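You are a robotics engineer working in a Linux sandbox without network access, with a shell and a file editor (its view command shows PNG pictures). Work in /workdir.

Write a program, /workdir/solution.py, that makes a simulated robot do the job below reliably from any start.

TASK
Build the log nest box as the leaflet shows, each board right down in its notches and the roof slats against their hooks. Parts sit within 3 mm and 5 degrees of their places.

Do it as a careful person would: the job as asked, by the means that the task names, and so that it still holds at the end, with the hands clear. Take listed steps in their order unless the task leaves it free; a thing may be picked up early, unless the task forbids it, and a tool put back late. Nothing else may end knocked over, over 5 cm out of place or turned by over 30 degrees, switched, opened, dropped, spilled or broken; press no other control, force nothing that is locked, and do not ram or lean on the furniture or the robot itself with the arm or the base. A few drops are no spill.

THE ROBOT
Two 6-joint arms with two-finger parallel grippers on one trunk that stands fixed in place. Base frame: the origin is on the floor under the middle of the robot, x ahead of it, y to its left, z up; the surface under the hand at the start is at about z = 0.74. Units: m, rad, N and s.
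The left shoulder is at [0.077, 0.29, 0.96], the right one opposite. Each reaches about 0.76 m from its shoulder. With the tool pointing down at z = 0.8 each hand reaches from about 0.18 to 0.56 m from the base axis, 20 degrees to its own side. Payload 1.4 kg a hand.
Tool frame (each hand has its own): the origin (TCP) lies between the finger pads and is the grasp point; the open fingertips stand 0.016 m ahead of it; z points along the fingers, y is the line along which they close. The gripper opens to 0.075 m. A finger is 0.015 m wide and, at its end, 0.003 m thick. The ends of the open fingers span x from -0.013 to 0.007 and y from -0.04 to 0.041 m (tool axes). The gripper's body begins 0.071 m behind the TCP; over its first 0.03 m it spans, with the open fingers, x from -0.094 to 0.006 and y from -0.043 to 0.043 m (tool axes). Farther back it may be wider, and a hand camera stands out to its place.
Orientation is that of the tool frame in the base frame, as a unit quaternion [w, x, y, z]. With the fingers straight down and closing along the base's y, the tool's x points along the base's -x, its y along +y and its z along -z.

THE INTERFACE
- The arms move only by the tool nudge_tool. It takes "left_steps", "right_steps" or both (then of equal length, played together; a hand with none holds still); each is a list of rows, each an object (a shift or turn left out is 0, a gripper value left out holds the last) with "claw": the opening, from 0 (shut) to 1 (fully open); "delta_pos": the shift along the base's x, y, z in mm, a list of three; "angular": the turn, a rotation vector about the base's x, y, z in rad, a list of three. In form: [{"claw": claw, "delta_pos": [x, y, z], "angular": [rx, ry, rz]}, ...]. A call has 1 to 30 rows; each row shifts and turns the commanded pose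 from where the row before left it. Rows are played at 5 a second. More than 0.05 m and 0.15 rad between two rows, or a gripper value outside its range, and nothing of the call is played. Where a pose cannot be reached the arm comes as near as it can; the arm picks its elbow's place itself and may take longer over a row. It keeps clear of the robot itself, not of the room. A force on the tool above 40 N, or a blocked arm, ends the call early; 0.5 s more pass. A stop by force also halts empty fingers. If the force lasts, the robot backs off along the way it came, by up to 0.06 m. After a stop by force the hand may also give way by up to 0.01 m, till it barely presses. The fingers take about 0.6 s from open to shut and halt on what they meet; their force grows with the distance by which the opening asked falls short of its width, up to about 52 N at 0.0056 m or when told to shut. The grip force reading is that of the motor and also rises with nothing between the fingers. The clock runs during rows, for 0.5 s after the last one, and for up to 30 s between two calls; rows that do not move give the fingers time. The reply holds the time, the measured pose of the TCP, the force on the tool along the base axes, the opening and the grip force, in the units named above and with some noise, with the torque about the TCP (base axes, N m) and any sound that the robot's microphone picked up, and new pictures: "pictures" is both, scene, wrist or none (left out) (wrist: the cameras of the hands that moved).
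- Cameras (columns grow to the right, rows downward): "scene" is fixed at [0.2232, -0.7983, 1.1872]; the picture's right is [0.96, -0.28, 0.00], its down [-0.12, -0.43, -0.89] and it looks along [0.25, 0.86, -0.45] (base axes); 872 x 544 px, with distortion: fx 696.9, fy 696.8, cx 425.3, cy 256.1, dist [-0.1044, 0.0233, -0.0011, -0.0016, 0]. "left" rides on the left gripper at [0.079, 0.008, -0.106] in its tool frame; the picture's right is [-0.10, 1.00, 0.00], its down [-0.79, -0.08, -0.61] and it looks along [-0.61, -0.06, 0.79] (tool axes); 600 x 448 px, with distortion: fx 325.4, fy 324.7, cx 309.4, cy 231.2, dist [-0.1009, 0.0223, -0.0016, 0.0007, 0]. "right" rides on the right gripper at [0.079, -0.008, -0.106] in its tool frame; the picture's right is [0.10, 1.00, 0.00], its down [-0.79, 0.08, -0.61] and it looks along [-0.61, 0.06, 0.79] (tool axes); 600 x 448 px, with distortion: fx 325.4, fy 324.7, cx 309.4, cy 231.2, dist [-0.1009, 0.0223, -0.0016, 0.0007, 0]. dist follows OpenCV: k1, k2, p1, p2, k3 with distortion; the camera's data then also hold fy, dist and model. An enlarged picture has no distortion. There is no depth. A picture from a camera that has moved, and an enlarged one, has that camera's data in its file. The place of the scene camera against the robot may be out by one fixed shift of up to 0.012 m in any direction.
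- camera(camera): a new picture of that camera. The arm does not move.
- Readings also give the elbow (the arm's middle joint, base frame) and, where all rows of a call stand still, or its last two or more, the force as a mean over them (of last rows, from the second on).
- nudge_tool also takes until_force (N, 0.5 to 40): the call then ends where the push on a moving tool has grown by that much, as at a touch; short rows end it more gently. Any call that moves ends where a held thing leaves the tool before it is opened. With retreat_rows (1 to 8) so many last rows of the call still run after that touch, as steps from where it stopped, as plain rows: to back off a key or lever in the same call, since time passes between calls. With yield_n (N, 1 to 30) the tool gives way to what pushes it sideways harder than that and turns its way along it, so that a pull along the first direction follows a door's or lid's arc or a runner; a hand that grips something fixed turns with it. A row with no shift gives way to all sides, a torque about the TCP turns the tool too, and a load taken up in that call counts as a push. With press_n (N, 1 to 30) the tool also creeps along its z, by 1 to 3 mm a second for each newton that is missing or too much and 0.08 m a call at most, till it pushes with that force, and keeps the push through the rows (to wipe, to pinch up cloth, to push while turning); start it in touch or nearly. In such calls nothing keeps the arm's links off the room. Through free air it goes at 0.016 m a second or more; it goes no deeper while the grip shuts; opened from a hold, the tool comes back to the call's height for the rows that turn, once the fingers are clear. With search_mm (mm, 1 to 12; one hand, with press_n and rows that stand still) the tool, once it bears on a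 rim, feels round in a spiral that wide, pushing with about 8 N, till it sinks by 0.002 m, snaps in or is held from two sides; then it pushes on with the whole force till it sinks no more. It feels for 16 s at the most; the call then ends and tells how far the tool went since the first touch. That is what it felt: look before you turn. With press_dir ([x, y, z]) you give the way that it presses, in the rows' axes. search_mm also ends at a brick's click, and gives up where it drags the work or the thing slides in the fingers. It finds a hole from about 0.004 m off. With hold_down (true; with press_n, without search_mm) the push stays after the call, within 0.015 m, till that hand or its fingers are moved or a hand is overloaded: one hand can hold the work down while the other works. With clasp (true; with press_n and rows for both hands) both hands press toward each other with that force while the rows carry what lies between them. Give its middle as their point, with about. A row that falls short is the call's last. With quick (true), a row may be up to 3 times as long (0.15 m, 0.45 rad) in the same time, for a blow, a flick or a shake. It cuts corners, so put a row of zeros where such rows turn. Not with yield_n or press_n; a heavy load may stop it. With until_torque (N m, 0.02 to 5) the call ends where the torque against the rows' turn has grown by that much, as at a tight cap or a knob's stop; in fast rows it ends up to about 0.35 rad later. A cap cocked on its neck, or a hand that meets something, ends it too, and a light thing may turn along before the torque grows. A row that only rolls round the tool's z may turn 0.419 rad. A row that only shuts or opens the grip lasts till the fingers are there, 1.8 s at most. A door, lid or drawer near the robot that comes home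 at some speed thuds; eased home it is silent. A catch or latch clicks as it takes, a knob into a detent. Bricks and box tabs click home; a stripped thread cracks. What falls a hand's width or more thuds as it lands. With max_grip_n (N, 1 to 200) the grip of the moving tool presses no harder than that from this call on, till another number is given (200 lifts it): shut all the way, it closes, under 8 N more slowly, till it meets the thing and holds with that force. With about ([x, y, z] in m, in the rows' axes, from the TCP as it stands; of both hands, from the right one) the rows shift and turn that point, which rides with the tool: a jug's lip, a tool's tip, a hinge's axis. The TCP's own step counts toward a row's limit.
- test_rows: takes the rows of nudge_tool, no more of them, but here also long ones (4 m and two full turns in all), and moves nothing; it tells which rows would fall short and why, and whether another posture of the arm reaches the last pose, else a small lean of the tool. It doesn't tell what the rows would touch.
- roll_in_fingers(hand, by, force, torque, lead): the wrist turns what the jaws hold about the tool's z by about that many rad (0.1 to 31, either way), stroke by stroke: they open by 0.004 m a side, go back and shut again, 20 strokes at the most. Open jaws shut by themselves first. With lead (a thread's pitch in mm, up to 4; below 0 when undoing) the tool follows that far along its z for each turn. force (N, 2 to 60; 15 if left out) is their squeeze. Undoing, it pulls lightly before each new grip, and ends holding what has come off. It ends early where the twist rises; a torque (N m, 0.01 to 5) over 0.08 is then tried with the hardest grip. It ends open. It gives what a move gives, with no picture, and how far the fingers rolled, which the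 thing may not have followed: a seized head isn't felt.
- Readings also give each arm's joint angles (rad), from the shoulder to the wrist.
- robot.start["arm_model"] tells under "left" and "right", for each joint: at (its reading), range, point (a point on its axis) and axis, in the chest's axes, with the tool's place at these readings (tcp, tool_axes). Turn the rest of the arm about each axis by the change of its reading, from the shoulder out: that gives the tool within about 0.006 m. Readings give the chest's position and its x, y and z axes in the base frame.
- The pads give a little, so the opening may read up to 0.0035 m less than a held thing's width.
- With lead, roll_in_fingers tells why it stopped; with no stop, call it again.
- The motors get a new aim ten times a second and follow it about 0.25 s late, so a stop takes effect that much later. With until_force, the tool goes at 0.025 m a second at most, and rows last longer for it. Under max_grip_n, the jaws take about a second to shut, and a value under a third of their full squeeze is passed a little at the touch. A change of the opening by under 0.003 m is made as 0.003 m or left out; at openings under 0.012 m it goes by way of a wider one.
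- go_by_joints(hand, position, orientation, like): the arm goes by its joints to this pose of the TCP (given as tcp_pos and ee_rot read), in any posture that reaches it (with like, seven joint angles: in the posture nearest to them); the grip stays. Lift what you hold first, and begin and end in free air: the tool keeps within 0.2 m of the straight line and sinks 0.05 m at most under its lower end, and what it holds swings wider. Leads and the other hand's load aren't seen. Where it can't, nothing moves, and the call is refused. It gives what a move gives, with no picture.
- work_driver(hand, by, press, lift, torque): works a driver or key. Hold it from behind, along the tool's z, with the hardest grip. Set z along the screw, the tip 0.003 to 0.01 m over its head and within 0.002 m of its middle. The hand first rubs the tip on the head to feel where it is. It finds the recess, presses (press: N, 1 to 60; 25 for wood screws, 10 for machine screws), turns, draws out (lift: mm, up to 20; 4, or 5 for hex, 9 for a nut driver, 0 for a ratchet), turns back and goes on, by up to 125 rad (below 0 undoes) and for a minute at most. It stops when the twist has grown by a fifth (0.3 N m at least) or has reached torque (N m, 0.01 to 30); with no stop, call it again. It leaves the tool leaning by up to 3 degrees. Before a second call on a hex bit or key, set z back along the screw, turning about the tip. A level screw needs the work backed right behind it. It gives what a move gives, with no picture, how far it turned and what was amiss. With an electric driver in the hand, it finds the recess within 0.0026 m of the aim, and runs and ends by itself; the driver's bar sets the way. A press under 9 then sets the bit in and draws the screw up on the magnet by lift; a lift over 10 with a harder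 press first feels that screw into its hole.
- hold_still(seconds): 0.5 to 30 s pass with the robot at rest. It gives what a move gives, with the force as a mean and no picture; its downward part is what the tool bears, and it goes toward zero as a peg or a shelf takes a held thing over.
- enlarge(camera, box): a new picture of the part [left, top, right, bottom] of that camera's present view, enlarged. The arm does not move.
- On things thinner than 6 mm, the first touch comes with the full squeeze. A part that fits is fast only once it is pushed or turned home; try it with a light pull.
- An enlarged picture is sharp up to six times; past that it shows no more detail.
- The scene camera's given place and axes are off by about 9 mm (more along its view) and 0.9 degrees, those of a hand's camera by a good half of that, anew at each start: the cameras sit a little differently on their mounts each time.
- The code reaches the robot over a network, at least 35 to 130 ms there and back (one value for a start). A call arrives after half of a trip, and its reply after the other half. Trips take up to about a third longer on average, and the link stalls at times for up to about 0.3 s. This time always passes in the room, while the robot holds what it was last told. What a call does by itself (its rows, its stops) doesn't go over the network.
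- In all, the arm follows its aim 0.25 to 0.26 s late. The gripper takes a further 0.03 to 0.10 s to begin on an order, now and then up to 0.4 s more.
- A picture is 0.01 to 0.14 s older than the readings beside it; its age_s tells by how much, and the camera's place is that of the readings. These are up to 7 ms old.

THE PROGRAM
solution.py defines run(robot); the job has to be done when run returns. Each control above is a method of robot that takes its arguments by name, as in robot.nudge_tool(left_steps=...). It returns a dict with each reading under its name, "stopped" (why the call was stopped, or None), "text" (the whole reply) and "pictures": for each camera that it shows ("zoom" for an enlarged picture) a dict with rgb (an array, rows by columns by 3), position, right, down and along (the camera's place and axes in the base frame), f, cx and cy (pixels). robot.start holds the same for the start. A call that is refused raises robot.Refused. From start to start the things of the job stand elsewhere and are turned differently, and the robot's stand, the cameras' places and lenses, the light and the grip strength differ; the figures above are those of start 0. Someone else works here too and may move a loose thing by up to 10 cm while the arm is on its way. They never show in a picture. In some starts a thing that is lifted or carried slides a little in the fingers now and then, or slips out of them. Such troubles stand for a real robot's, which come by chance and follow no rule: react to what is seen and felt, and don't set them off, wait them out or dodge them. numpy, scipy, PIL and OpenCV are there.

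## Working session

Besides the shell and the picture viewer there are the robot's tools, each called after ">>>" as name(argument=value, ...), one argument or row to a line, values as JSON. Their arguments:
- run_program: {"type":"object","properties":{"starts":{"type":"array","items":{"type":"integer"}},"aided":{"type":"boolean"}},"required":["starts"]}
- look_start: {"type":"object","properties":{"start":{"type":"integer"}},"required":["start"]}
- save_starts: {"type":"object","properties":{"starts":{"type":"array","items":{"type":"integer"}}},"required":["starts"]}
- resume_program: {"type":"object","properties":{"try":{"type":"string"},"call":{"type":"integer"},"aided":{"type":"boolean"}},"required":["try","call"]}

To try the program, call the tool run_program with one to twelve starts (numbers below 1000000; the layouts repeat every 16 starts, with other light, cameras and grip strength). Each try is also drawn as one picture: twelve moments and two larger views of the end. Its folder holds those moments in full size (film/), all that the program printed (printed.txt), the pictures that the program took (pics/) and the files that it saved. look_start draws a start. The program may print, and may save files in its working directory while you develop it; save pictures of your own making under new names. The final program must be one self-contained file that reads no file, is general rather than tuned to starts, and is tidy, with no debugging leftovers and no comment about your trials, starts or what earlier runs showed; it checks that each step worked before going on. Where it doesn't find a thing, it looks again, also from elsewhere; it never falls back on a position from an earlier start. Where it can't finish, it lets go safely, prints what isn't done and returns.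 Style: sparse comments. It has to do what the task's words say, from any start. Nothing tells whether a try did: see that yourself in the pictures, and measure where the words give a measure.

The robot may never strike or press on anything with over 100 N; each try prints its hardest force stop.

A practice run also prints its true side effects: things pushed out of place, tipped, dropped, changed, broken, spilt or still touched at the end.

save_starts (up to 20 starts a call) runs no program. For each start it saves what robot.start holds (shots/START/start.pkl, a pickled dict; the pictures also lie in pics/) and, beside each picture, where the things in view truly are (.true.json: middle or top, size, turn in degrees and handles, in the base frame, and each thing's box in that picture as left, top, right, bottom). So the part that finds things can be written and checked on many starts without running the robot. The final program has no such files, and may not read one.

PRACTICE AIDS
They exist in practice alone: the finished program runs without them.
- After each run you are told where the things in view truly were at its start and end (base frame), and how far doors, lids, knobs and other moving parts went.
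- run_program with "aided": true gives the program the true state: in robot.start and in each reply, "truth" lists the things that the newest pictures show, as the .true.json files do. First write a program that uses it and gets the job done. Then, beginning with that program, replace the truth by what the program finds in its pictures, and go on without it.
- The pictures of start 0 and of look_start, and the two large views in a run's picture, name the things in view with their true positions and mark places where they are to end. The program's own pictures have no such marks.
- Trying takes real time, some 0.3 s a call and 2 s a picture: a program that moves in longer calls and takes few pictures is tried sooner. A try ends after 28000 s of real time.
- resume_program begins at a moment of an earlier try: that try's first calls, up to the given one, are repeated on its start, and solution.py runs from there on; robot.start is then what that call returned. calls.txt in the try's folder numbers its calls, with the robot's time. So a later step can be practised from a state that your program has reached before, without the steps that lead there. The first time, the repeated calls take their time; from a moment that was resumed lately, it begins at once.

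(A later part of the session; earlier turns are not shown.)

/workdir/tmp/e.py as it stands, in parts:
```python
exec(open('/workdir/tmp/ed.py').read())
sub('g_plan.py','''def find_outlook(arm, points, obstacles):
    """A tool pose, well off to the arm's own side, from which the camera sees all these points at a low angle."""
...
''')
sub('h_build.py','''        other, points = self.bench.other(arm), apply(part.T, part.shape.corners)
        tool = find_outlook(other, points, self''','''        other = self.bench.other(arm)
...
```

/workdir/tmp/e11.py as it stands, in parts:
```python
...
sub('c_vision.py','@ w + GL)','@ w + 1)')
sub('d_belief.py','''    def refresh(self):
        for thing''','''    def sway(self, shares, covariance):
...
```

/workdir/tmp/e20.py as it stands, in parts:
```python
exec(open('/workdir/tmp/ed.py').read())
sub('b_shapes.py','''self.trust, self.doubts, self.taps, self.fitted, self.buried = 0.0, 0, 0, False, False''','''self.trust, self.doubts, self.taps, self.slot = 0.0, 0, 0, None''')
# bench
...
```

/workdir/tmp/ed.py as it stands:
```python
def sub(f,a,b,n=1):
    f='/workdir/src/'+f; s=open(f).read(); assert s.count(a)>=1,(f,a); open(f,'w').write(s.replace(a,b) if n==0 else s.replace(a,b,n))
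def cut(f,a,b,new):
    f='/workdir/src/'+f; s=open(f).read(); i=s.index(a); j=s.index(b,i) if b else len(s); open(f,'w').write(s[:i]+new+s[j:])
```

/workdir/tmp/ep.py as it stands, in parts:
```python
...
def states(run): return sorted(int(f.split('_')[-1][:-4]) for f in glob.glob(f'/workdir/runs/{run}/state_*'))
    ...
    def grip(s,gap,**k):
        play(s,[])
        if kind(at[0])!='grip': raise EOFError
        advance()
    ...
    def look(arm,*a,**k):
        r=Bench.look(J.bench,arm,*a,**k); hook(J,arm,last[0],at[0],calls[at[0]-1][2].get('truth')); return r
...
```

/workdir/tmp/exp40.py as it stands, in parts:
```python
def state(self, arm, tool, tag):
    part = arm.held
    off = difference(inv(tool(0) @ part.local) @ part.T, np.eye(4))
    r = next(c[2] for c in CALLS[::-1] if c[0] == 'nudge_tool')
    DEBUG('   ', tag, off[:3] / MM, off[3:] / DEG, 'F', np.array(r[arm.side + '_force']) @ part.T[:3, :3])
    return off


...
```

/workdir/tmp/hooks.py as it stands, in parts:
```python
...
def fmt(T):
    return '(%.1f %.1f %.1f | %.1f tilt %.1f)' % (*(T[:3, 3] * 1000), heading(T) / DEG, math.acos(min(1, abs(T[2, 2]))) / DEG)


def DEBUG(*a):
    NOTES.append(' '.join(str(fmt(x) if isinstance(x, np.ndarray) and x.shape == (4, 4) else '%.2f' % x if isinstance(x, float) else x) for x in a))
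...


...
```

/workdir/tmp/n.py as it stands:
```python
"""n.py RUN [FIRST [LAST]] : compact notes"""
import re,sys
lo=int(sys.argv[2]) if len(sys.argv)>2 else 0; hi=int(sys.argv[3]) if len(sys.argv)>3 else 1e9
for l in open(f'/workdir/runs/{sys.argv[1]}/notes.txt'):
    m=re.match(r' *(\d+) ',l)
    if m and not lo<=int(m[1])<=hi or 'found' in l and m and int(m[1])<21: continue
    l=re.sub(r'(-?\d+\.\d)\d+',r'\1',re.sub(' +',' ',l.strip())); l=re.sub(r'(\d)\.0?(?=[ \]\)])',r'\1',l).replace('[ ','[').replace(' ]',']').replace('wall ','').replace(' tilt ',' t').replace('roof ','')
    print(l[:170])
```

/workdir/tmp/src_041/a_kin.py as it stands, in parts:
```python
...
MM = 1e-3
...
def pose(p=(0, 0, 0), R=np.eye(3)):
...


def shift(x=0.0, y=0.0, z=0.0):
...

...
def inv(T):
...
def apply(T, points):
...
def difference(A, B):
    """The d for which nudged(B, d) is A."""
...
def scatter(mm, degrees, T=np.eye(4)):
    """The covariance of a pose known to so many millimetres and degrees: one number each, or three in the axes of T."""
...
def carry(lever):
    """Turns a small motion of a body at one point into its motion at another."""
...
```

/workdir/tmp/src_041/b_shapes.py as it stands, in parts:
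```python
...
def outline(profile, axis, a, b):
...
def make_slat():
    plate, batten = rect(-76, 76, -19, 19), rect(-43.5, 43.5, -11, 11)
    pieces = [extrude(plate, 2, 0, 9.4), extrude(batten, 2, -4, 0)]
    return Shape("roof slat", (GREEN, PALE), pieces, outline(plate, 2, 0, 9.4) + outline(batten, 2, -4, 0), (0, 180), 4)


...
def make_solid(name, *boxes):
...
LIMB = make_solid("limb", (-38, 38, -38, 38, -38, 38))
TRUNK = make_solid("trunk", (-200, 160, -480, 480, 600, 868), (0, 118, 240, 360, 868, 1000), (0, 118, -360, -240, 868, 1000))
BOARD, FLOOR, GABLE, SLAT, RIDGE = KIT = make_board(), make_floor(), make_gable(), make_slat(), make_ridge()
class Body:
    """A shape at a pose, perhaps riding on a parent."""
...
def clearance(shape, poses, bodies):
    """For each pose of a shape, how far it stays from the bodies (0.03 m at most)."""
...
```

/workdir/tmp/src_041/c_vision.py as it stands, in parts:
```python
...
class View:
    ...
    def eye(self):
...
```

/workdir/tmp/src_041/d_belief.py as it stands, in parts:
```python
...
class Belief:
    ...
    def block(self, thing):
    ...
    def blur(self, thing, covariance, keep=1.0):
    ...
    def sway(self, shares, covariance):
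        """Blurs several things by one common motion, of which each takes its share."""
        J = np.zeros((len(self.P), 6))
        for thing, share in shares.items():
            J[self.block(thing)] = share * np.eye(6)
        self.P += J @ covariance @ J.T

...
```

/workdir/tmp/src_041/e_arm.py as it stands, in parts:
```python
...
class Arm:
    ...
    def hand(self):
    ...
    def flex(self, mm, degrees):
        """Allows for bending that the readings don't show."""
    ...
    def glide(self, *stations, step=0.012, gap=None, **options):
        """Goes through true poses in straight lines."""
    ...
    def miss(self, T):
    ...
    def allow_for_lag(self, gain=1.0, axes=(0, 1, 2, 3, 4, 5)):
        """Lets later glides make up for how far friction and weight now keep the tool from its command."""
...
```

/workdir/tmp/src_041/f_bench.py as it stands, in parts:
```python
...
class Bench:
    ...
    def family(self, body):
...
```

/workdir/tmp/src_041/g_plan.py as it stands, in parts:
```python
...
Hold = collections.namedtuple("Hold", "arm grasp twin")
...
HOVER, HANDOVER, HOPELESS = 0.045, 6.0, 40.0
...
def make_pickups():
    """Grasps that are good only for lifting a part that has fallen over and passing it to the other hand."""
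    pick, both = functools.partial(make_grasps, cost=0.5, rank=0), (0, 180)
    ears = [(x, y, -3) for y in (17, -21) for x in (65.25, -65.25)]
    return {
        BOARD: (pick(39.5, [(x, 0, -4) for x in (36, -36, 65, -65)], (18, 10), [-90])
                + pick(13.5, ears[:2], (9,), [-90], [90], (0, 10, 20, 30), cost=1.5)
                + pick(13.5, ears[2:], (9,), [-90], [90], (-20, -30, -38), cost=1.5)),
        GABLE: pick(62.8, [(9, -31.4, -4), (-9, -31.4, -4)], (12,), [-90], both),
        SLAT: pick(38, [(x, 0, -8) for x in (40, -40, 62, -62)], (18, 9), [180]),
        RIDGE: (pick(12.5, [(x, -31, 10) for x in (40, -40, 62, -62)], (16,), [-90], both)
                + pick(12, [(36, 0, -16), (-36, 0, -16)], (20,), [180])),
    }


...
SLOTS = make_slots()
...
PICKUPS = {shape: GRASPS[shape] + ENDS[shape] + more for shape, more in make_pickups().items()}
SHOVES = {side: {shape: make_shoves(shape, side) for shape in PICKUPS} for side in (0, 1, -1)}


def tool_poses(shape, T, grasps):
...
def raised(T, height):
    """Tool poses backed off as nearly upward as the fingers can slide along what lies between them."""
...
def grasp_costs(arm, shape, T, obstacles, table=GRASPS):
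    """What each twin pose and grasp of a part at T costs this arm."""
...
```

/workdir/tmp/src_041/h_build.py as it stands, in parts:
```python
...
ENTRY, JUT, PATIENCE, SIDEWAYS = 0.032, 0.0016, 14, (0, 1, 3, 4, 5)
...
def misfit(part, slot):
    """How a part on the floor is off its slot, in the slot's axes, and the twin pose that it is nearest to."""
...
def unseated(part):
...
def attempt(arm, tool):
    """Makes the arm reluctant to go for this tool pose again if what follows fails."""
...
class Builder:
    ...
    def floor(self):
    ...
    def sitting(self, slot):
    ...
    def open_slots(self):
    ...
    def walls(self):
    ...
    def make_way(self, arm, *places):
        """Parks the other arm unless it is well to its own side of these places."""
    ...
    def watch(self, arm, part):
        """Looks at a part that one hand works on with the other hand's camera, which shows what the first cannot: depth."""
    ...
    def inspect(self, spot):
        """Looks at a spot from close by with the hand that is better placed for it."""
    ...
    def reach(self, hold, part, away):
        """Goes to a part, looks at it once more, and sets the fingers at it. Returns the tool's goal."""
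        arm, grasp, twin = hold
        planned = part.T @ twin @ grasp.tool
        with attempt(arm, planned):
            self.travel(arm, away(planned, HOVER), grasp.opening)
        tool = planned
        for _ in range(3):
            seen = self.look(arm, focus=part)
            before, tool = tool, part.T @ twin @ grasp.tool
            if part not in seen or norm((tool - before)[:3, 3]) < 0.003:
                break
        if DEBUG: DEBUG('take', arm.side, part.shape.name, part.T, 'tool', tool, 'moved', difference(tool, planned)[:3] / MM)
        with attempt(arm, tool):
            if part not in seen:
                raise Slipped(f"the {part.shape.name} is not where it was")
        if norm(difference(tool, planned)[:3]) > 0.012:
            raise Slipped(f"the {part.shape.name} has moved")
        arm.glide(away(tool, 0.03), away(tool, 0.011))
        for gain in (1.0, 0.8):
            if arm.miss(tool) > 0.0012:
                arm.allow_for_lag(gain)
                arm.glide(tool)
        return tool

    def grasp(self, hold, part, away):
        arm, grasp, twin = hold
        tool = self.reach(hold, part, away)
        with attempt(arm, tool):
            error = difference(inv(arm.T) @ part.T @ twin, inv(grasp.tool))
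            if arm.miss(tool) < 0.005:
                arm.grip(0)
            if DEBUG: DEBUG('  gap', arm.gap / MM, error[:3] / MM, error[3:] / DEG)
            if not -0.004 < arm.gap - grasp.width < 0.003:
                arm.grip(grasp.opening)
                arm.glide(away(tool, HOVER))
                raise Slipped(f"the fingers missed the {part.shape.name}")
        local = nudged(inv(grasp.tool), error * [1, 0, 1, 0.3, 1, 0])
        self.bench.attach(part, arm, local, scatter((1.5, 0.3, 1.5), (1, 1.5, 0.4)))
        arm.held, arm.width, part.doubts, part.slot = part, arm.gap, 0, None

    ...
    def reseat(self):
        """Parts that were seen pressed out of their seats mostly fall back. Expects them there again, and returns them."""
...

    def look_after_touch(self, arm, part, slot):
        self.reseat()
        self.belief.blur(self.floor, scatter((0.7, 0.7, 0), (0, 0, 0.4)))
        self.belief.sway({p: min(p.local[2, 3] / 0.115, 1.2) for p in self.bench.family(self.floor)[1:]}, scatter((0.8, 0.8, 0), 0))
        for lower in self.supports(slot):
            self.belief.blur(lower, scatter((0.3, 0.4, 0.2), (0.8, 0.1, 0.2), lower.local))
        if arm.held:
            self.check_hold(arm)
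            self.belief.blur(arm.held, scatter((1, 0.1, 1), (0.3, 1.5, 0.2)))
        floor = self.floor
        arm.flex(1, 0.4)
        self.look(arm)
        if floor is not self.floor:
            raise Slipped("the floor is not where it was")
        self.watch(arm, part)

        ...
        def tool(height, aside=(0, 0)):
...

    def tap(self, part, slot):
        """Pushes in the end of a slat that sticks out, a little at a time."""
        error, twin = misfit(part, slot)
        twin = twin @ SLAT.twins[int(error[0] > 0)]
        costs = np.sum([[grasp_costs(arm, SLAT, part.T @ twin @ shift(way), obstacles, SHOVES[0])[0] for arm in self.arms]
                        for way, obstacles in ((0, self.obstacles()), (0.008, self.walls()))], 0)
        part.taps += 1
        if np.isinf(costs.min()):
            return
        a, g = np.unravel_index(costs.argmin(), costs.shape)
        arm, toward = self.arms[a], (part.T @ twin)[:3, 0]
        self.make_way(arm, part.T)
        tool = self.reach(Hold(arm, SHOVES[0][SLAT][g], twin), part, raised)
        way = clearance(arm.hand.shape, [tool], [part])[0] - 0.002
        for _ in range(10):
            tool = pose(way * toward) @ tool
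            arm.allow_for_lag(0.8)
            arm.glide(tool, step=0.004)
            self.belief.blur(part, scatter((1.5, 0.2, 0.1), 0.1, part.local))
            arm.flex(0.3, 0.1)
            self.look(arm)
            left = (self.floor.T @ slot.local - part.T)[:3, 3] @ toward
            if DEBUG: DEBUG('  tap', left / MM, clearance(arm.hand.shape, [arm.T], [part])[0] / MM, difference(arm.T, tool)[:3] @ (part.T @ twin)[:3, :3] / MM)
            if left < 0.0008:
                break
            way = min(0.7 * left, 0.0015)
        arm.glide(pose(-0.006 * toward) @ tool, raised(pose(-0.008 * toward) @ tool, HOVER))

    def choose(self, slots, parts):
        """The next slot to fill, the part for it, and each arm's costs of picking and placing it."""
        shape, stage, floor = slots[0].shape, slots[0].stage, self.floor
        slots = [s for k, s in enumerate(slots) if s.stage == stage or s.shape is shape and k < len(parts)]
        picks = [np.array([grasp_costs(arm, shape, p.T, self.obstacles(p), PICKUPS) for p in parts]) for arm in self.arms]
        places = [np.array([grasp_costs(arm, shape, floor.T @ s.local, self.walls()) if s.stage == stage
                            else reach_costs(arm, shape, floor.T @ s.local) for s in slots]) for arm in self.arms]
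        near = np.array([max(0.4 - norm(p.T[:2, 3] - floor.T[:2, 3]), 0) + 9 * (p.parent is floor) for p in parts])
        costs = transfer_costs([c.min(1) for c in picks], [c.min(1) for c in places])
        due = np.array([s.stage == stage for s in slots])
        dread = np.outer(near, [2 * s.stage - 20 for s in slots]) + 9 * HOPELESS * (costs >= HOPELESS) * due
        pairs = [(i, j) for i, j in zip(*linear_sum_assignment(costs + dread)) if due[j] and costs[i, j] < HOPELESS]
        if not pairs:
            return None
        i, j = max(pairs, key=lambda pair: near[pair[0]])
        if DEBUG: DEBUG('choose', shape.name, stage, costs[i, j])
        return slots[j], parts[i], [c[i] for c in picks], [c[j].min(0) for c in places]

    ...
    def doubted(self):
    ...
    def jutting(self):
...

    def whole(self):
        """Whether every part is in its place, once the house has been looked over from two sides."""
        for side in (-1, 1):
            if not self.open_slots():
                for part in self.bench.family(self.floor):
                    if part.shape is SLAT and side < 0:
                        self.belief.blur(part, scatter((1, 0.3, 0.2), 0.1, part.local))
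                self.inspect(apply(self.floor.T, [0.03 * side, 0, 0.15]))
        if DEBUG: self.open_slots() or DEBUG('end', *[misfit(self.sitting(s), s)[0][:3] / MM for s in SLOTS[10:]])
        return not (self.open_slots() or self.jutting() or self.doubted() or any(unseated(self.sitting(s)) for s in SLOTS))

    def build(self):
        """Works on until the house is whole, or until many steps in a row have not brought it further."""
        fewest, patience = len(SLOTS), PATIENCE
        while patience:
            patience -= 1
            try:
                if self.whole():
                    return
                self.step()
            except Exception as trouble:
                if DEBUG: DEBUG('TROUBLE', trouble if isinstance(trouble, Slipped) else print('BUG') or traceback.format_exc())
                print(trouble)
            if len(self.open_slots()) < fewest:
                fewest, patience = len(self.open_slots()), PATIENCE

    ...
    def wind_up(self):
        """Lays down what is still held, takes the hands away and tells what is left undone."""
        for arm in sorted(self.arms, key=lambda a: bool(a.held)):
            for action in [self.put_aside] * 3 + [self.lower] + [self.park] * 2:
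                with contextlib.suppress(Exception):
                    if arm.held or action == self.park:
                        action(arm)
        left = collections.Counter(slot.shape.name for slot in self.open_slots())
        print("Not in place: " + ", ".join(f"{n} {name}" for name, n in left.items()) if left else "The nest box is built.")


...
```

```bash
cd /workdir && cat > tmp/e1.py <<'E'
exec(open('/workdir/tmp/ed.py').read())
sub('b_shapes.py',"outline(batten, 2, -4, 0), (0, 180), 4)","outline(batten, 2, -4, 0), (0, 90, 180), 4)")
sub('g_plan.py',"""        SLAT: pick(38, [(x, 0, -8) for x in (40, -40, 62, -62)], (18, 9), [180]),
""","""        SLAT: (pick(38, [(x, 0, -8) for x in (40, -40, 62, -62)], (18, 9), [180])
               + pick(11.5, [(x, -3.7, -3) for x in (40, -40, 62, -62)], (22,), [-90])),
""")
sub('h_build.py',"""        with attempt(arm, tool):
            error = difference(inv(arm.T) @ part.T @ twin, inv(grasp.tool))
            if arm.miss(tool) < 0.005:
                arm.grip(0)
""","""        with attempt(arm, tool):
            there = arm.miss(tool) < 0.002 or part in self.look(arm, focus=part)
            error = difference(inv(arm.T) @ part.T @ twin, inv(grasp.tool))
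            if there and arm.miss(part.T @ twin @ grasp.tool) < 0.005:
                arm.grip(0)
""")
sub('h_build.py',"""                arm.grip(grasp.opening)
                arm.glide(away(tool, HOVER))
""","""                arm.grip(grasp.opening)
                arm.allow_for_lag(0, SIDEWAYS)
                arm.glide(away(arm.T, HOVER))
""")
cut('h_build.py',"    def tap(self, part, slot):","    def choose(",'''    def tap(self, part, slot):
        """Pushes in the end of a slat that sticks out, a little at a time, and never much further than it stuck out."""
        error, twin = misfit(part, slot)
        twin = twin @ SLAT.twins[int(error[0] > 0)]
        costs = np.sum([[grasp_costs(arm, SLAT, part.T @ twin @ shift(way), obstacles, TAPS)[0] for arm in self.arms]
                        for way, obstacles in ((0, self.obstacles()), (0.008, self.walls()))], 0)
        part.taps += 1
        if np.isinf(costs.min()):
            return
        a, g = np.unravel_index(costs.argmin(), costs.shape)
        arm, toward = self.arms[a], (part.T @ twin)[:3, 0]
        self.make_way(arm, part.T)
        start = self.reach(Hold(arm, TAPS[SLAT][g], twin), part, raised)
        touch, way = clearance(arm.hand.shape, [start], [part])[0], -0.002
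        while way < abs(error[0]) + 0.003:
            arm.allow_for_lag(0.8)
            arm.glide(pose((touch + way) * toward) @ start, step=0.004)
            self.belief.blur(part, scatter((1.5, 0.2, 0.1), 0.1, part.local))
            arm.flex(0.3, 0.1)
            left = (part.parent.T @ slot.local - part.T)[:3, 3] @ toward if part in self.look(arm) else 0
            if DEBUG: DEBUG('  tap', left / MM, clearance(arm.hand.shape, [arm.T], [part])[0] / MM, way / MM)
            if not 0.0008 < left < abs(error[0]) + 0.003:
                break
            way += min(0.7 * left, 0.0015)
        arm.allow_for_lag(0, SIDEWAYS)
        arm.glide(pose(-0.003 * toward) @ start, step=0.006)
        arm.glide(raised(pose(-0.005 * toward) @ start, HOVER))

''')
sub('g_plan.py',"""for side in (0, 1, -1)}
""","""for side in (0, 1, -1)}
TAPS = {SLAT: [grasp for grasp in SHOVES[0][SLAT] if abs(grasp.tool[0, 1]) < 0.1 and grasp.tool[2, 2] < -0.55]}
""")
E
python tmp/e1.py && cat > tmp/t101.py <<'E'
exec(open('/workdir/tmp/ep.py').read())
print(len(TAPS[SLAT]),len(SHOVES[0][SLAT]))
for d in sorted(glob.glob('/workdir/runs/0[34][159]_*')):
    run=d.split('/')[-1]
    if run[:3] not in('039','041'): continue
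    try: J=state(run,states(run)[-1])
    except Exception as e: print(run,e); continue
    if not J.floor: continue
    F=J.floor; house=[Body(s.shape,F.T@s.local) for s in SLOTS]; walls=[F]+[b for b in house if b.shape is not SLAT]
    out=[]
    for b in house[12:16]:
        for tw in SLAT.twins:
            c=[np.sum([[grasp_costs(arm,SLAT,b.T@tw@shift(way),obs,T)[0] for arm in J.arms] for way,obs in ((0,[F]+house),(0.008,walls))],0).min() for T in (TAPS,)]
            out.append('%.1f'%tuple(c))
    print(run,fmt(F.T),*out)
E
OMP_NUM_THREADS=1 python tmp/t101.py
```

```text
76 984
039_start82 (423.7 -61.7 749.6 | 96.4 tilt 0.0) 1.1 1.6 1.6 1.1 1.6 3.4 3.4 1.6
039_start89 (428.9 -26.1 749.5 | -83.0 tilt 0.0) 1.6 1.4 1.1 1.6 3.4 1.8 1.5 3.4
039_start90 (423.9 -73.1 749.5 | 89.9 tilt 0.1) 1.2 1.6 1.6 1.1 1.8 3.4 3.4 1.5
039_start91 (490.0 -88.9 749.4 | 58.6 tilt 0.1) inf 1.6 1.6 1.1 inf 3.4 1.6 1.3
039_start92 (467.4 -108.6 749.6 | 77.8 tilt 0.1) 2.7 1.6 1.6 1.1 inf 3.4 3.4 1.5
039_start93 (469.2 -100.3 749.5 | 73.9 tilt 0.0) 3.1 1.6 1.6 1.1 inf 3.4 3.4 1.5
039_start94 (494.0 46.7 749.5 | 90.4 tilt 0.1) 1.5 1.6 1.6 2.0 2.6 3.4 3.4 2.7
039_start95 (475.2 18.1 749.5 | -79.3 tilt 0.1) 1.6 2.1 1.1 1.6 3.4 2.9 1.5 3.4
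039_start96 (381.3 62.2 749.5 | -89.8 tilt 0.1) 1.6 1.1 1.1 1.6 3.4 1.5 1.3 4.0
039_start97 (440.9 -10.8 749.7 | 93.6 tilt 0.0) 1.1 1.6 1.6 1.4 1.5 3.4 3.4 1.8
039_start98 (418.1 -56.0 749.7 | -22.8 tilt 0.1) 4.5 inf 1.1 1.1 5.3 inf 1.3 1.3
039_start99 (397.2 -3.5 749.6 | -15.1 tilt 0.1) 4.5 inf 1.1 1.1 5.3 inf 1.3 1.3
041_start100 (398.3 -89.4 749.5 | -22.8 tilt 0.1) 4.9 inf 1.1 1.1 5.5 inf 1.3 1.3
041_start101 (435.8 -11.8 749.5 | 97.5 tilt 0.1) 1.1 1.6 1.6 1.4 1.5 3.4 3.4 1.8
041_start102 (473.7 6.8 749.6 | 90.4 tilt 0.1) 1.4 1.6 1.6 1.4 1.8 3.4 3.4 1.9
041_start103 (413.4 -2.3 749.6 | -89.9 tilt 0.1) 1.6 1.1 1.1 1.6 3.4 1.5 1.5 3.4
041_start104 (443.6 233.2 749.6 | 109.7 tilt 0.1) 1.1 1.6 1.6 inf 1.5 4.0 3.4 7.8
041_start105 (427.9 -27.2 749.6 | -83.5 tilt 0.0) 1.6 1.4 1.1 1.6 3.4 1.8 1.5 3.4
041_start106 (422.6 -71.5 749.4 | 89.7 tilt 0.1) 1.2 1.6 1.6 1.1 1.8 3.4 3.4 1.5
041_start107 (489.5 -89.9 749.5 | 61.3 tilt 0.1) inf 1.6 1.6 1.1 inf 3.4 2.3 1.3
041_start108 (467.1 -105.5 749.6 | 78.4 tilt 0.1) 2.5 1.6 1.6 1.1 inf 3.4 3.4 1.5
041_start109 (465.8 -99.8 749.5 | 74.7 tilt 0.1) 3.1 1.6 1.6 1.1 inf 3.4 3.4 1.5
041_start110 (494.8 44.7 749.5 | 90.5 tilt 0.1) 1.5 1.6 1.6 2.1 2.6 3.4 3.4 2.7
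041_start111 (476.7 18.8 749.5 | -78.4 tilt 0.1) 1.6 2.1 1.1 1.6 3.4 3.0 1.5 3.4
```

```bash
cd /workdir && OMP_NUM_THREADS=1 python tmp/fin.py 039 041 | cut -c1-215; cat tmp/dev.py | head -60
```

```text
start82 15 boards 1.3 max 4.5 (0.3 1.0 -0.4) (-0.2 0.5 -0.4) (-0.1 -0.3 0.1) (-0.6 -0.3 0.1) (-0.3 -0.9 4.4) | bel -0.5 0.6 -0.5 -0.1 (-0.9 0.3 1.2)
start89 15 boards 1.2 max 1.2 (-0.4 0.4 -0.4) (-0.8 0.8 -0.4) (-0.4 -0.2 0.0) (-0.4 -0.4 0.2) (0.0 -0.1 0.2) | bel -0.4 -0.1 -0.2 -0.3 (0.0 0.2 1.3)
start90 15 boards 1.3 max 1.3 (0.0 -0.0 -0.4) (0.0 -1.0 -0.4) (1.0 -0.1 -0.1) (0.0 -0.1 -0.1) (0.0 -0.1 0.2) | bel 1.3 0.1 -0.1 -0.8 (-0.3 0.0 1.5)
start91 15 boards 1.5 max 1.5 (0.2 -0.1 -0.4) (-1.3 -0.1 -0.4) (-0.1 -0.2 -0.0) (-0.6 -0.4 0.1) (-0.1 -0.3 0.3) | bel -0.6 0.4 -0.6 0.7 (-0.3 -0.5 1.2)
start92 15 boards 1.7 max 1.7 (0.4 0.8 -0.4) (1.1 0.8 -0.4) (0.4 -0.9 0.5) (0.8 0.6 -0.6) (-0.5 1.0 -0.6) | bel 1.0 0.3 0.0 -0.3 (-0.8 0.1 1.3)
start93 15 boards 1.3 max 1.3 (-1.0 -0.1 -0.4) (1.0 0.1 -0.4) (0.8 -0.3 0.1) (0.8 -0.3 0.1) (0.8 0.0 0.1) | bel 0.2 0.4 0.6 -0.9 (-0.3 -0.6 1.5)
start94 15 boards 1.8 max 1.8 (0.5 -0.1 -0.4) (-0.5 -1.1 -0.4) (-1.6 -0.1 -0.1) (-0.4 -0.1 -0.1) (-1.4 -0.1 0.2) | bel -0.5 -0.7 -0.4 -0.4 (0.4 0.3 1.4)
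start95 15 boards 1.3 max 2.0 (0.8 -0.4 -0.4) (-0.3 -0.8 -0.4) (-0.2 -0.7 0.3) (-2.0 0.2 -0.3) (-1.7 -0.3 0.3) | bel -0.7 -0.2 -0.6 -0.1 (0.7 0.4 1.5)
start96 15 boards 1.7 max 1.7 (0.7 0.9 -0.4) (1.2 0.9 -0.4) (0.4 0.7 -0.7) (-1.0 -0.9 0.7) (0.2 0.8 -0.4) | bel 0.3 0.8 -1.2 0.1 (0.3 -0.3 1.4)
start97 15 boards 1.1 max 1.4 (0.6 0.0 -0.4) (0.1 -0.1 -0.4) (-1.1 0.0 -0.1) (-0.1 -0.2 0.0) (-1.4 0.1 0.1) | bel -0.2 -0.1 0.7 -1.1 (-0.3 0.8 1.6)
start98 15 boards 1.1 max 2.2 (-1.1 0.1 -0.4) (0.2 -0.5 -0.4) (1.8 0.1 -0.2) (-0.0 -0.5 0.2) (2.2 -0.3 0.3) | bel -1.3 0.7 -0.9 1.5 (0.0 -0.5 1.2)
start99 15 boards 1.0 max 1.1 (-0.4 0.6 -0.4) (0.7 0.3 -0.4) (-1.0 -0.5 0.2) (-0.9 -0.0 -0.1) (1.0 0.4 -0.2) | bel -0.5 -0.6 1.0 0.9 (0.3 -0.2 1.3)
start100 8 boards 114.9 max 293.0 (-0.9 137.0 -15.4) (215.2 -15.4 -73.6) (-258.5 -106.3 -88.0) | bel 9.4 1.1 0.6 1.3 (0.6 -0.6 1.5)
start101 15 boards 1.4 max 2.0 (1.3 1.2 -0.4) (1.3 1.2 -0.4) (0.8 -1.5 0.9) (-0.6 0.5 -0.5) (0.6 0.6 -0.3) | bel -0.6 0.3 0.9 0.4 (-0.2 0.8 1.6)
start102 15 boards 1.1 max 1.1 (-0.1 0.6 -0.4) (0.9 0.6 -0.4) (-0.4 -0.8 0.4) (-0.6 -0.2 -0.0) (-0.6 -0.2 0.2) | bel -0.2 -0.1 -0.2 -0.2 (-0.5 0.6 1.2)
start103 15 boards 1.0 max 1.4 (0.6 -0.0 -0.4) (-0.9 0.0 -0.4) (-0.3 -0.4 0.1) (-1.3 -0.6 0.3) (-0.1 -0.4 0.4) | bel -0.5 -0.2 -0.6 -0.6 (0.7 0.1 1.3)
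start104 15 boards 1.5 max 1.6 (-0.1 -0.2 -0.4) (1.3 -0.2 -0.4) (0.1 -0.3 0.1) (1.5 0.4 -0.4) (1.0 -0.8 0.7) | bel -0.6 0.6 0.6 -0.1 (-0.1 -0.1 1.8)
start105 15 boards 1.2 max 1.5 (-0.5 0.4 -0.4) (0.1 0.7 -0.4) (0.6 -0.2 0.0) (-1.5 -0.4 0.2) (-1.0 0.1 0.0) | bel 0.7 -1.1 -1.1 0.1 (0.3 0.4 1.2)
start106 15 boards 1.4 max 1.4 (-0.6 1.0 -0.4) (0.4 1.0 -0.4) (1.0 0.4 -0.4) (0.0 -0.6 0.3) (-1.0 -0.6 0.5) | bel 0.2 0.0 -0.6 -1.1 (0.4 0.2 1.3)
start107 15 boards 1.9 max 194.1 (-1.7 0.6 -0.4) (-1.7 0.3 -0.4) (50.4 -186.0 -23.7) (-0.6 -1.5 0.9) (0.2 1.2 -0.8) | bel
start108 15 boards 1.3 max 1.3 (0.8 0.0 -0.4) (0.3 -0.1 -0.4) (0.5 -0.9 0.5) (-0.6 0.5 -0.5) (0.3 0.4 -0.2) | bel -0.6 0.6 0.1 1.4 (0.5 0.6 1.2)
start109 15 boards 1.3 max 1.3 (0.1 -0.6 -0.4) (0.1 -0.4 -0.4) (-0.8 -0.4 0.1) (-0.8 -0.4 0.1) (0.8 0.1 0.0) | bel -0.7 -0.4 -0.1 -0.0 (-0.3 -0.0 1.4)
start110 15 boards 1.9 max 3.1 (1.7 -0.7 -0.4) (0.2 -0.6 -0.4) (-3.0 -0.4 0.2) (-0.8 0.3 -0.4) (-2.3 -0.4 0.4) | bel -0.4 -0.9 1.1 -1.1 (-0.4 0.6 1.4)
start111 15 boards 1.2 max 1.9 (-0.4 0.8 -0.4) (-0.5 0.1 -0.4) (1.5 0.6 -0.5) (-0.6 -0.8 0.4) (-1.8 -0.2 0.2) | bel 0.2 1.1 -1.5 -1.5 (-0.5 -0.9 1.2)
import glob,pickle,json,time,sys
DEBUG=None;VERBOSE=False
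for f in sorted(glob.glob('/workdir/src/[a-y]_*.py')): exec(compile(open(f).read(),f,'exec'))
np.set_printoptions(precision=2,suppress=True,linewidth=170)
def draw(view,bodies,sc=2,wire=False,gamma=.7):
    im=cv2.resize((255*(view.rgb[...,::-1]/255.)**gamma).astype(np.uint8),None,fx=sc,fy=sc,interpolation=cv2.INTER_CUBIC)
    if not bodies: return im
    e=Edges(view,list(bodies))
    if len(e.owner):
        px=view.project(e.points())[0]
        e.match(3); m,b=e.residuals(1.0)
        for p,bb in zip(px,b):
            cv2.circle(im,tuple(np.round(((p+.5)*sc-.5)*16).astype(int)),int(1.1*16),(0,255,0) if bb>.3 else (255,0,255),-1,cv2.LINE_AA,4)
    for b in bodies if wire else []:
        px,d=view.project(apply(b.T,b.shape.edges))
        for (a,c),dd in zip(px,d):
            if dd.min()>.01: cv2.line(im,tuple(np.round(((a+.5)*sc-.5)*16).astype(int)),tuple(np.round(((c+.5)*sc-.5)*16).astype(int)),(255,255,0),1,cv2.LINE_AA,4)
    return im
def mont(ims,nc,out='/workdir/tmp/a.png',maxw=1800):
    h=max(i.shape[0] for i in ims); w=max(i.shape[1] for i in ims); nr=(len(ims)+nc-1)//nc
    M=np.zeros((nr*h,nc*w,3),np.uint8)
    for k,i in enumerate(ims): M[k//nc*h:k//nc*h+i.shape[0],k%nc*w:k%nc*w+i.shape[1]]=i
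    if M.shape[1]>maxw: M=cv2.resize(M,None,fx=maxw/M.shape[1],fy=maxw/M.shape[1],interpolation=cv2.INTER_AREA)
    cv2.imwrite(out,M)
def tcp(r,h):
    e=r[h+'_ee_rot']; return pose(r[h+'_tcp_pos'],Rotation.from_quat([*e[1:],e[0]]).as_matrix())
def fmt(T): return '(%.1f %.1f %.1f | %.1f tilt %.1f)'%(*(T[:3,3]*1000),heading(T)/DEG,math.acos(min(1,abs(T[2,2])))/DEG)
def show(*a): print(*[fmt(x) if isinstance(x,np.ndarray) and x.shape==(4,4) else '%.2f'%x if isinstance(x,float) else x for x in a])
def load(run):
    d=f'/workdir/runs/{run}'; start,calls=pickle.load(open(d+'/log.pkl','rb'))
    return d,start,calls
def picture(d,calls,i):
    p=dict(calls[i][2]['pictures']['zoom']); p['rgb']=cv2.imread(sorted(glob.glob(d+'/pics/*_zoom.png') or glob.glob(d.replace('runs','keep')+'/*_zoom.png'),key=lambda f:int(f.split('/')[-1].split('_')[0]))[sum(c[0]=='enlarge' for c in calls[:i])])[...,::-1].copy(); return p
class Fake:
    Refused=ValueError
    def __init__(s,start): s.start=start
    def enlarge(s,**k): return {'pictures':{'zoom':s.pic}}
class Replay:
    """plays back a run's replies, whatever is asked"""
    Refused=ValueError
    def __init__(s,run): s.d,s.start,s.calls=load(run); s.i=0
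    def __getattr__(s,name):
        def call(**k):
            if s.i>=len(s.calls): raise EOFError
            c=s.calls[s.i]; assert c[0]==name,(s.i,c[0],name)
            r=dict(c[2])
            if name=='enlarge': r['pictures']={'zoom':picture(s.d,s.calls,s.i)}
            s.i+=1; return r
        return call
```

```bash
cd /workdir && cat > tmp/e2.py <<'E'
exec(open('/workdir/tmp/ed.py').read())
sub('d_belief.py',"J[self.block(thing)] = share * np.eye(6)","J[self.block(thing)] = share * carry(thing.local[:3, 3])")
sub('d_belief.py',"Blurs several things by one common motion, of which each takes its share.","Blurs several riders of one parent by a common motion, of which each takes its share.")
sub('b_shapes.py',"""TRUNK = make""","""HOUSE = make_solid("house", (-82, 82, -82, 82, -95, 20), (-20, 20, -78, 78, 20, 105))
TRUNK = make""")
sub('h_build.py',"""    def look_after_touch(self, arm, part, slot):
        self.reseat()
        self.belief.blur(self.floor, scatter((0.7, 0.7, 0), (0, 0, 0.4)))
        self.belief.sway({p: min(p.local[2, 3] / 0.115, 1.2) for p in self.bench.family(self.floor)[1:]}, scatter((0.8, 0.8, 0), 0))
""","""    def sway(self):
        \"\"\"Allows for the house to have leant and twisted within the play of its notches.\"\"\"
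        shares = {p: min(p.local[2, 3] / 0.115, 1.2) for p in self.bench.family(self.floor)[1:]}
        self.belief.sway(shares, scatter((0.8, 0.8, 0), (0, 0, 0.4)))

    def look_after_touch(self, arm, part, slot):
        self.reseat()
        self.sway()
        self.belief.blur(self.floor, scatter((0.7, 0.7, 0), (0, 0, 0.3)))
""")
sub('h_build.py',"""        costs = np.sum([[grasp_costs(arm, SLAT, part.T @ twin @ shift(way), obstacles, TAPS)[0] for arm in self.arms]""",
"""        table = TAPS if part.taps < 3 else SHOVES[0]
        costs = np.sum([[grasp_costs(arm, SLAT, part.T @ twin @ shift(way), obstacles, table)[0] for arm in self.arms]""")
sub('h_build.py',"Hold(arm, TAPS[SLAT][g], twin)","Hold(arm, table[SLAT][g], twin)")
cut('h_build.py',"    def whole(self):","    def build(self):",'''    def faults(self):
        """The slots whose parts are not known to be in their places."""
        unsure, parts = self.doubted() + self.jutting(), map(self.sitting, SLOTS)
        return [slot for slot, p in zip(SLOTS, parts) if not p or unseated(p) or p in unsure or p.parent in unsure]

    def whole(self):
        """Whether every part is in its place, once the house has been looked over from above and from both sides."""
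        for side in (-1, 1):
            if not self.open_slots():
                for part in self.bench.family(self.floor):
                    if part.shape is SLAT and side < 0:
                        self.belief.blur(part, scatter((1, 0.3, 0.2), 0.1, part.local))
                self.inspect(apply(self.floor.T, [0.03 * side, 0, 0.15]))
        if DEBUG: self.open_slots() or DEBUG('top', *[misfit(self.sitting(s), s)[0][:3] / MM for s in SLOTS[10:]])
        if not self.open_slots():
            self.sway()
            for arm in self.arms:
                self.watch(arm, Body(HOUSE, self.floor.T @ shift(z=0.095)))
        if DEBUG: self.open_slots() or DEBUG('end', *[misfit(self.sitting(s), s)[0][:3] / MM for s in SLOTS[10:]], self.floor.T)
        return not self.faults()

''')
sub('h_build.py',"for slot in self.open_slots())\n        print(","for slot in self.faults())\n        print(")
E
python tmp/e2.py; ls runs/041_start110 | grep state | tr '\n' ' '; python build.py dev 041_start110 $(ls runs/041_start110 | grep state | sed 's/[^0-9]//g' | sort -n | tail -1)
```

```text
state_102.txt state_134.txt state_157.txt state_183.txt state_20.txt state_212.txt state_241.txt state_265.txt state_294.txt state_313.txt state_334.txt state_351.txt state_362.txt state_373.txt state_399.txt state_428.txt state_44.txt state_460.txt state_478.txt state_500.txt state_526.txt state_70.txt 2370 lines
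```

>>> resume_program(
  try="041_start110",
  call=526,
  aided=true,
)

```text
start 110: the program ran to its end; ended at 824 s after 76 calls; force stops 0; side effects: none; picture: runs/042_start110/film.png
truly, at the start (base frame, m): nest box floor middle [0.485, 0.046, 0.767], turned -89.0 degrees; notched wall board middle [0.362, 0.22, 0.77], turned 1.0 degrees; notched wall board middle [0.534, 0.222, 0.77], turned 1.0 degrees; notched wall board middle [0.362, 0.265, 0.77], turned 1.0 degrees; notched wall board middle [0.534, 0.267, 0.77], turned 1.0 degrees; notched wall board middle [0.362, 0.31, 0.77], turned 1.0 degrees; notched wall board middle [0.534, 0.312, 0.77], turned 1.0 degrees; notched wall board middle [0.361, 0.355, 0.77], turned 1.0 degrees; notched wall board middle [0.533, 0.357, 0.77], turned 1.0 degrees; notched wall board middle [0.361, 0.4, 0.77], turned 1.0 degrees; notched wall board middle [0.533, 0.402, 0.77], turned 1.0 degrees; entrance gable middle [0.369, -0.3, 0.781], turned 1.0 degrees; plain gable middle [0.537, -0.298, 0.781], turned 1.0 degrees; green roof slat middle [0.367, -0.13, 0.757], turned -89.0 degrees; green roof slat middle [0.537, -0.128, 0.757], turned -89.0 degrees; green roof slat middle [0.368, -0.21, 0.757], turned -89.0 degrees
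truly, at the end (base frame, m): nest box floor middle [0.486, 0.046, 0.767], turned -89.0 degrees; notched wall board middle [0.487, -0.007, 0.785], turned 1.0 degrees; notched wall board middle [0.485, 0.097, 0.785], turned 1.0 degrees; notched wall board middle [0.538, 0.046, 0.805], turned -89.0 degrees; notched wall board middle [0.434, 0.044, 0.805], turned -89.0 degrees; notched wall board middle [0.487, -0.007, 0.825], turned 1.0 degrees; notched wall board middle [0.485, 0.097, 0.825], turned 1.0 degrees; notched wall board middle [0.538, 0.045, 0.845], turned -88.0 degrees; notched wall board middle [0.434, 0.043, 0.845], turned -89.0 degrees; notched wall board middle [0.488, -0.008, 0.864], turned 1.0 degrees; notched wall board middle [0.485, 0.096, 0.864], turned 1.0 degrees; entrance gable middle [0.538, 0.045, 0.896], turned 91.0 degrees; plain gable middle [0.434, 0.043, 0.896], turned 91.0 degrees; green roof slat middle [0.485, 0.102, 0.895], turned -89.0 degrees; green roof slat middle [0.486, -0.014, 0.895], turned -89.0 degrees; green roof slat middle [0.485, 0.017, 0.917], turned -89.0 degrees
The nest box is built.
calls 76, real 309 s, in calls 286 s
```

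```bash
cd /workdir && python tmp/n.py 042_start110 556 | cut -c1-200; grep -E "^ *[0-9]+ (top|end)" runs/042_start110/notes.txt | sed -E 's/ +/ /g'; OMP_NUM_THREADS=1 python tmp/fin.py 042; ls runs/042_start110/pics | tail -30 | tr '\n' ' '
```

```text
557 watch True [0.2 -0.2 -0.4 -0.2 0 -0]
557 placed [-0.6 0.6 1.1] [0.2 -0.1 0.3] 0 (494.8 44.9 749.5 | 90.6 t0.1)
557 inspect [495.1 14.6 899.4] left (487.7 56.3 997.9 | -112.2 t21.1)
560 inspect [494.5 74.6 899.5] left (484.1 106.6 1001.5 | -103.1 t16.2)
562 refind ridge (494.9 43.3 913.2 | 0.8 t1.7) 36.5 96.5 0.6 [-0.5 -0.5 2.7]
562 refind ridge (495.3 43.1 910.7 | 1.2 t0.1) 37.1 96 0.6 [-0.1 -0.7 0.1]
562 top [-1.3 -0.8 0.6] [-0.8 -1 0.6] [-0.9 1.3 0.1] [-0.3 -0.5 1.5] [0.5 1 0] [-0.7 -0.7 1.4] [-0.5 0.7 1.2]
562 outlook (301.4 -239.5 1023.5 | 169.7 t58)
564 watch False [0 0 0 0 0 0]
564 outlook (347.3 278 973.8 | -160.1 t65)
566 watch False [0 0 0 0 0 0]
566 end [-1.3 -0.9 0.6] [-1 -1.2 0.5] [-1 1.5 0] [-0.5 -0.5 1.6] [0.5 1.1 -0] [-0.8 -0.8 1.5] [-0.5 1 1.2] (494.8 45 749.5 | 90.7 t0.1)
566 inspect [495.3 43.6 910.5] left (460.9 27.8 1007.3 | 29.4 t19.8)
569 inspect [495.2 14.7 899.4] left (447.8 16.7 1008.2 | 27.7 t25.4)
571 inspect [494.6 74.7 899.5] left (464.4 59.3 1000.9 | 27.6 t17.4)
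573 refind slat (494.9 -12.8 893.1 | 1 t34.5) 7.7 25.3 0.6 [-0.2 0.1 -0.1]
573 refind slat (495 -12.8 893.3 | 0.9 t34.5) 7.8 25.3 0.6 [-0.1 0.1 -0]
573 top [-1.3 -0.9 0.6] [-1 -1.2 0.5] [-0.9 1.5 -0] [-0.5 -0.5 1.5] [0.5 1.1 -0] [-0.8 -0.8 1.5] [-0.5 0.9 1.2]
573 outlook (307.9 -251.3 998.2 | 165.3 t64.7)
575 watch False [0 0 0 0 0 0]
575 outlook (320.1 331.5 1057.3 | 103.1 t45.9)
577 watch False [0 0 0 0 0 0]
577 end [-1.3 -0.8 0.6] [-1.1 -1 0.5] [-0.9 1.6 0] [-0.7 -0.4 1.6] [0.7 1.3 -0] [-1 -0.7 1.5] [-0.3 1 1.3] (495.1 45 749.5 | 90.6 t0.1)
577 inspect [494.9 -12.9 893.3] left (445.3 -21.9 994.2 | 19.3 t26.8)
580 inspect [495.4 14.8 899.4] left (458.6 4.1 1006.8 | 35.8 t20.6)
582 inspect [494.8 74.8 899.5] left (472.1 67.5 1009.3 | 50.3 t13.4)
584 refind slat (495.1 -13.4 893.2 | 0.6 t34.8) 7.9 24.7 0.6 [0 -0.5 -0.1]
584 refind slat (497.8 -12.9 893.4 | 0.7 t34.5) 6.9 26.1 0.6 [2.7 -0 0]
584 top [-1.3 -0.8 0.6] [-1 -1.1 0.5] [-0.8 1.5 0] [-0.7 -0.4 1.5] [0.6 1.2 0] [-0.8 -0.7 1.5] [-0.3 1 1.3]
584 outlook (322.5 -302.6 1016.7 | -92.9 t53.9)
586 watch False [0 0 0 0 0 0]
586 outlook (346.7 282.8 970.9 | -161.9 t65.1)
588 watch False [0 0 0 0 0 0]
588 end [-1.2 -0.8 0.6] [-0.9 -1 0.5] [-0.8 1.5 0.1] [-0.7 -0.4 1.5] [0.6 1.2 0] [-1 -0.3 1.5] [-0.3 0.9 1.3] (495.2 45.1 749.5 | 90.7 t0.1)
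588 inspect [495.1 -12.8 893.3] right (456.9 -0.9 1005.7 | -29.5 t21.8)
591 inspect [495.7 14.7 899.4] right (453.6 10.3 1012.2 | -24.8 t22.6)
593 inspect [495 74.7 899.5] left (492.9 117.2 1001.1 | -90.1 t22.1)
596 top [-1.3 -0.8 0.6] [-1 -1 0.5] [-0.9 1.6 0] [-0.5 -0.4 1.5] [0.6 1.3 0] [-0.9 -0.3 1.6] [-0.3 1 1.3]
596 outlook (325.8 -287.8 1044.4 | -106.3 t48.9)
598 watch False [0 0 0 0 0 0]
598 outlook (320.1 350.1 1037.6 | 92.6 t50.2)
600 watch False [0 0 0 0 0 0]
600 end [-1.3 -0.7 0.6] [-1 -0.9 0.6] [-0.8 1.6 0.1] [-0.7 -0.4 1.5] [0.8 1.4 0.1] [-1.1 -0.3 1.5] [-0.2 1 1.3] (495.5 45 749.5 | 90.7 t0.1)
562 top [-1.31 -0.81 0.6 ] [-0.88 -1.07 0.66] [-0.95 1.34 0.1 ] [-0.32 -0.5 1.54] [0.55 1.05 0.04] [-0.72 -0.74 1.48] [-0.56 0.74 1.21]
566 end [-1.31 -0.95 0.62] [-1.06 -1.2 0.56] [-1.04 1.56 0.03] [-0.57 -0.58 1.63] [ 0.51 1.18 -0.06] [-0.85 -0.89 1.5 ] [-0.51 1.04 1.27] (494.8 45.0 749.5 | 90.7 tilt 0.1)
573 top [-1.3 -0.96 0.62] [-1.08 -1.23 0.57] [-0.95 1.56 -0.01] [-0.55 -0.52 1.59] [ 0.56 1.15 -0.03] [-0.84 -0.88 1.51] [-0.54 0.98 1.28]
577 end [-1.33 -0.83 0.65] [-1.1 -1.08 0.56] [-0.92 1.65 0.03] [-0.79 -0.48 1.61] [ 0.71 1.31 -0.01] [-1.03 -0.79 1.55] [-0.36 1.02 1.31] (495.1 45.0 749.5 | 90.6 tilt 0.1)
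584 top [-1.31 -0.85 0.65] [-1.05 -1.11 0.56] [-0.83 1.58 0.04] [-0.79 -0.45 1.59] [0.67 1.23 0.03] [-0.89 -0.77 1.54] [-0.38 1.02 1.32]
588 end [-1.29 -0.8 0.66] [-0.96 -1.06 0.58] [-0.81 1.57 0.12] [-0.77 -0.43 1.54] [0.69 1.28 0.08] [-1.04 -0.31 1.55] [-0.34 0.92 1.32] (495.2 45.1 749.5 | 90.7 tilt 0.1)
596 top [-1.35 -0.84 0.67] [-1.06 -1.09 0.59] [-0.96 1.65 0.08] [-0.57 -0.45 1.59] [0.68 1.34 0.05] [-0.96 -0.37 1.62] [-0.39 1.02 1.32]
600 end [-1.33 -0.71 0.67] [-1.04 -0.96 0.61] [-0.84 1.68 0.12] [-0.71 -0.48 1.55] [0.82 1.42 0.1 ] [-1.13 -0.31 1.58] [-0.23 1.01 1.35] (495.5 45.0 749.5 | 90.7 tilt 0.1)
start110 15 boards 2.0 max 2.2 (1.5 -0.0 -0.4) (1.5 -0.0 -0.4) (-1.1 -1.3 0.8) (-0.1 1.1 -0.9) (-1.5 -1.3 1.0) | bel -0.8 -0.7 0.8 -1.1 (-0.2 1.0 1.4)
621_zoom.json 621_zoom.png 623_zoom.json 623_zoom.png 625_zoom.json 625_zoom.png 627_zoom.json 627_zoom.png 629_zoom.json 629_zoom.png 632_zoom.json 632_zoom.png 634_zoom.json 634_zoom.png 636_zoom.json 636_zoom.png 638_zoom.json 638_zoom.png 640_zoom.json 640_zoom.png 644_zoom.json 644_zoom.png 646_zoom.json 646_zoom.png 649_zoom.json 649_zoom.png 651_zoom.json 651_zoom.png 653_zoom.json 653_zoom.png 
```

```bash
cd /workdir && cat tmp/pic.py; python - <<'E'
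import glob,cv2,numpy as np
fs=sorted(glob.glob('/workdir/runs/042_start110/pics/*_zoom.png'),key=lambda f:int(f.split('/')[-1].split('_')[0]))
print(len(fs))
fs=fs[-19:]
ims=[cv2.imread(fs[k]) for k in (1,2,3,6,7,8)]
ims=[cv2.resize(i,None,fx=448/i.shape[0],fy=448/i.shape[0],interpolation=cv2.INTER_AREA) for i in ims]
cv2.imwrite('/workdir/tmp/a.png',np.vstack([np.hstack(ims[:3]),np.hstack(ims[3:])]))
E
```

```text
"""pic.py RUN NCOL SCALE CALLS... : the raw pictures taken just before these call numbers"""
exec(open('/workdir/tmp/dev.py').read())
d,start,calls=load(sys.argv[1]); ims=[]
for i in map(int,sys.argv[4:]):
    j=i-1
    while calls[j][0]!='enlarge': j-=1
    im=cv2.resize((255*(picture(d,calls,j)['rgb'][...,::-1]/255.)**.75).astype(np.uint8),None,fx=float(sys.argv[3]),fy=float(sys.argv[3]),interpolation=cv2.INTER_CUBIC)
    cv2.putText(im,str(j+1),(5,20),0,.7,(0,0,255),2); ims.append(im)
mont(ims,int(sys.argv[2]))
29
```

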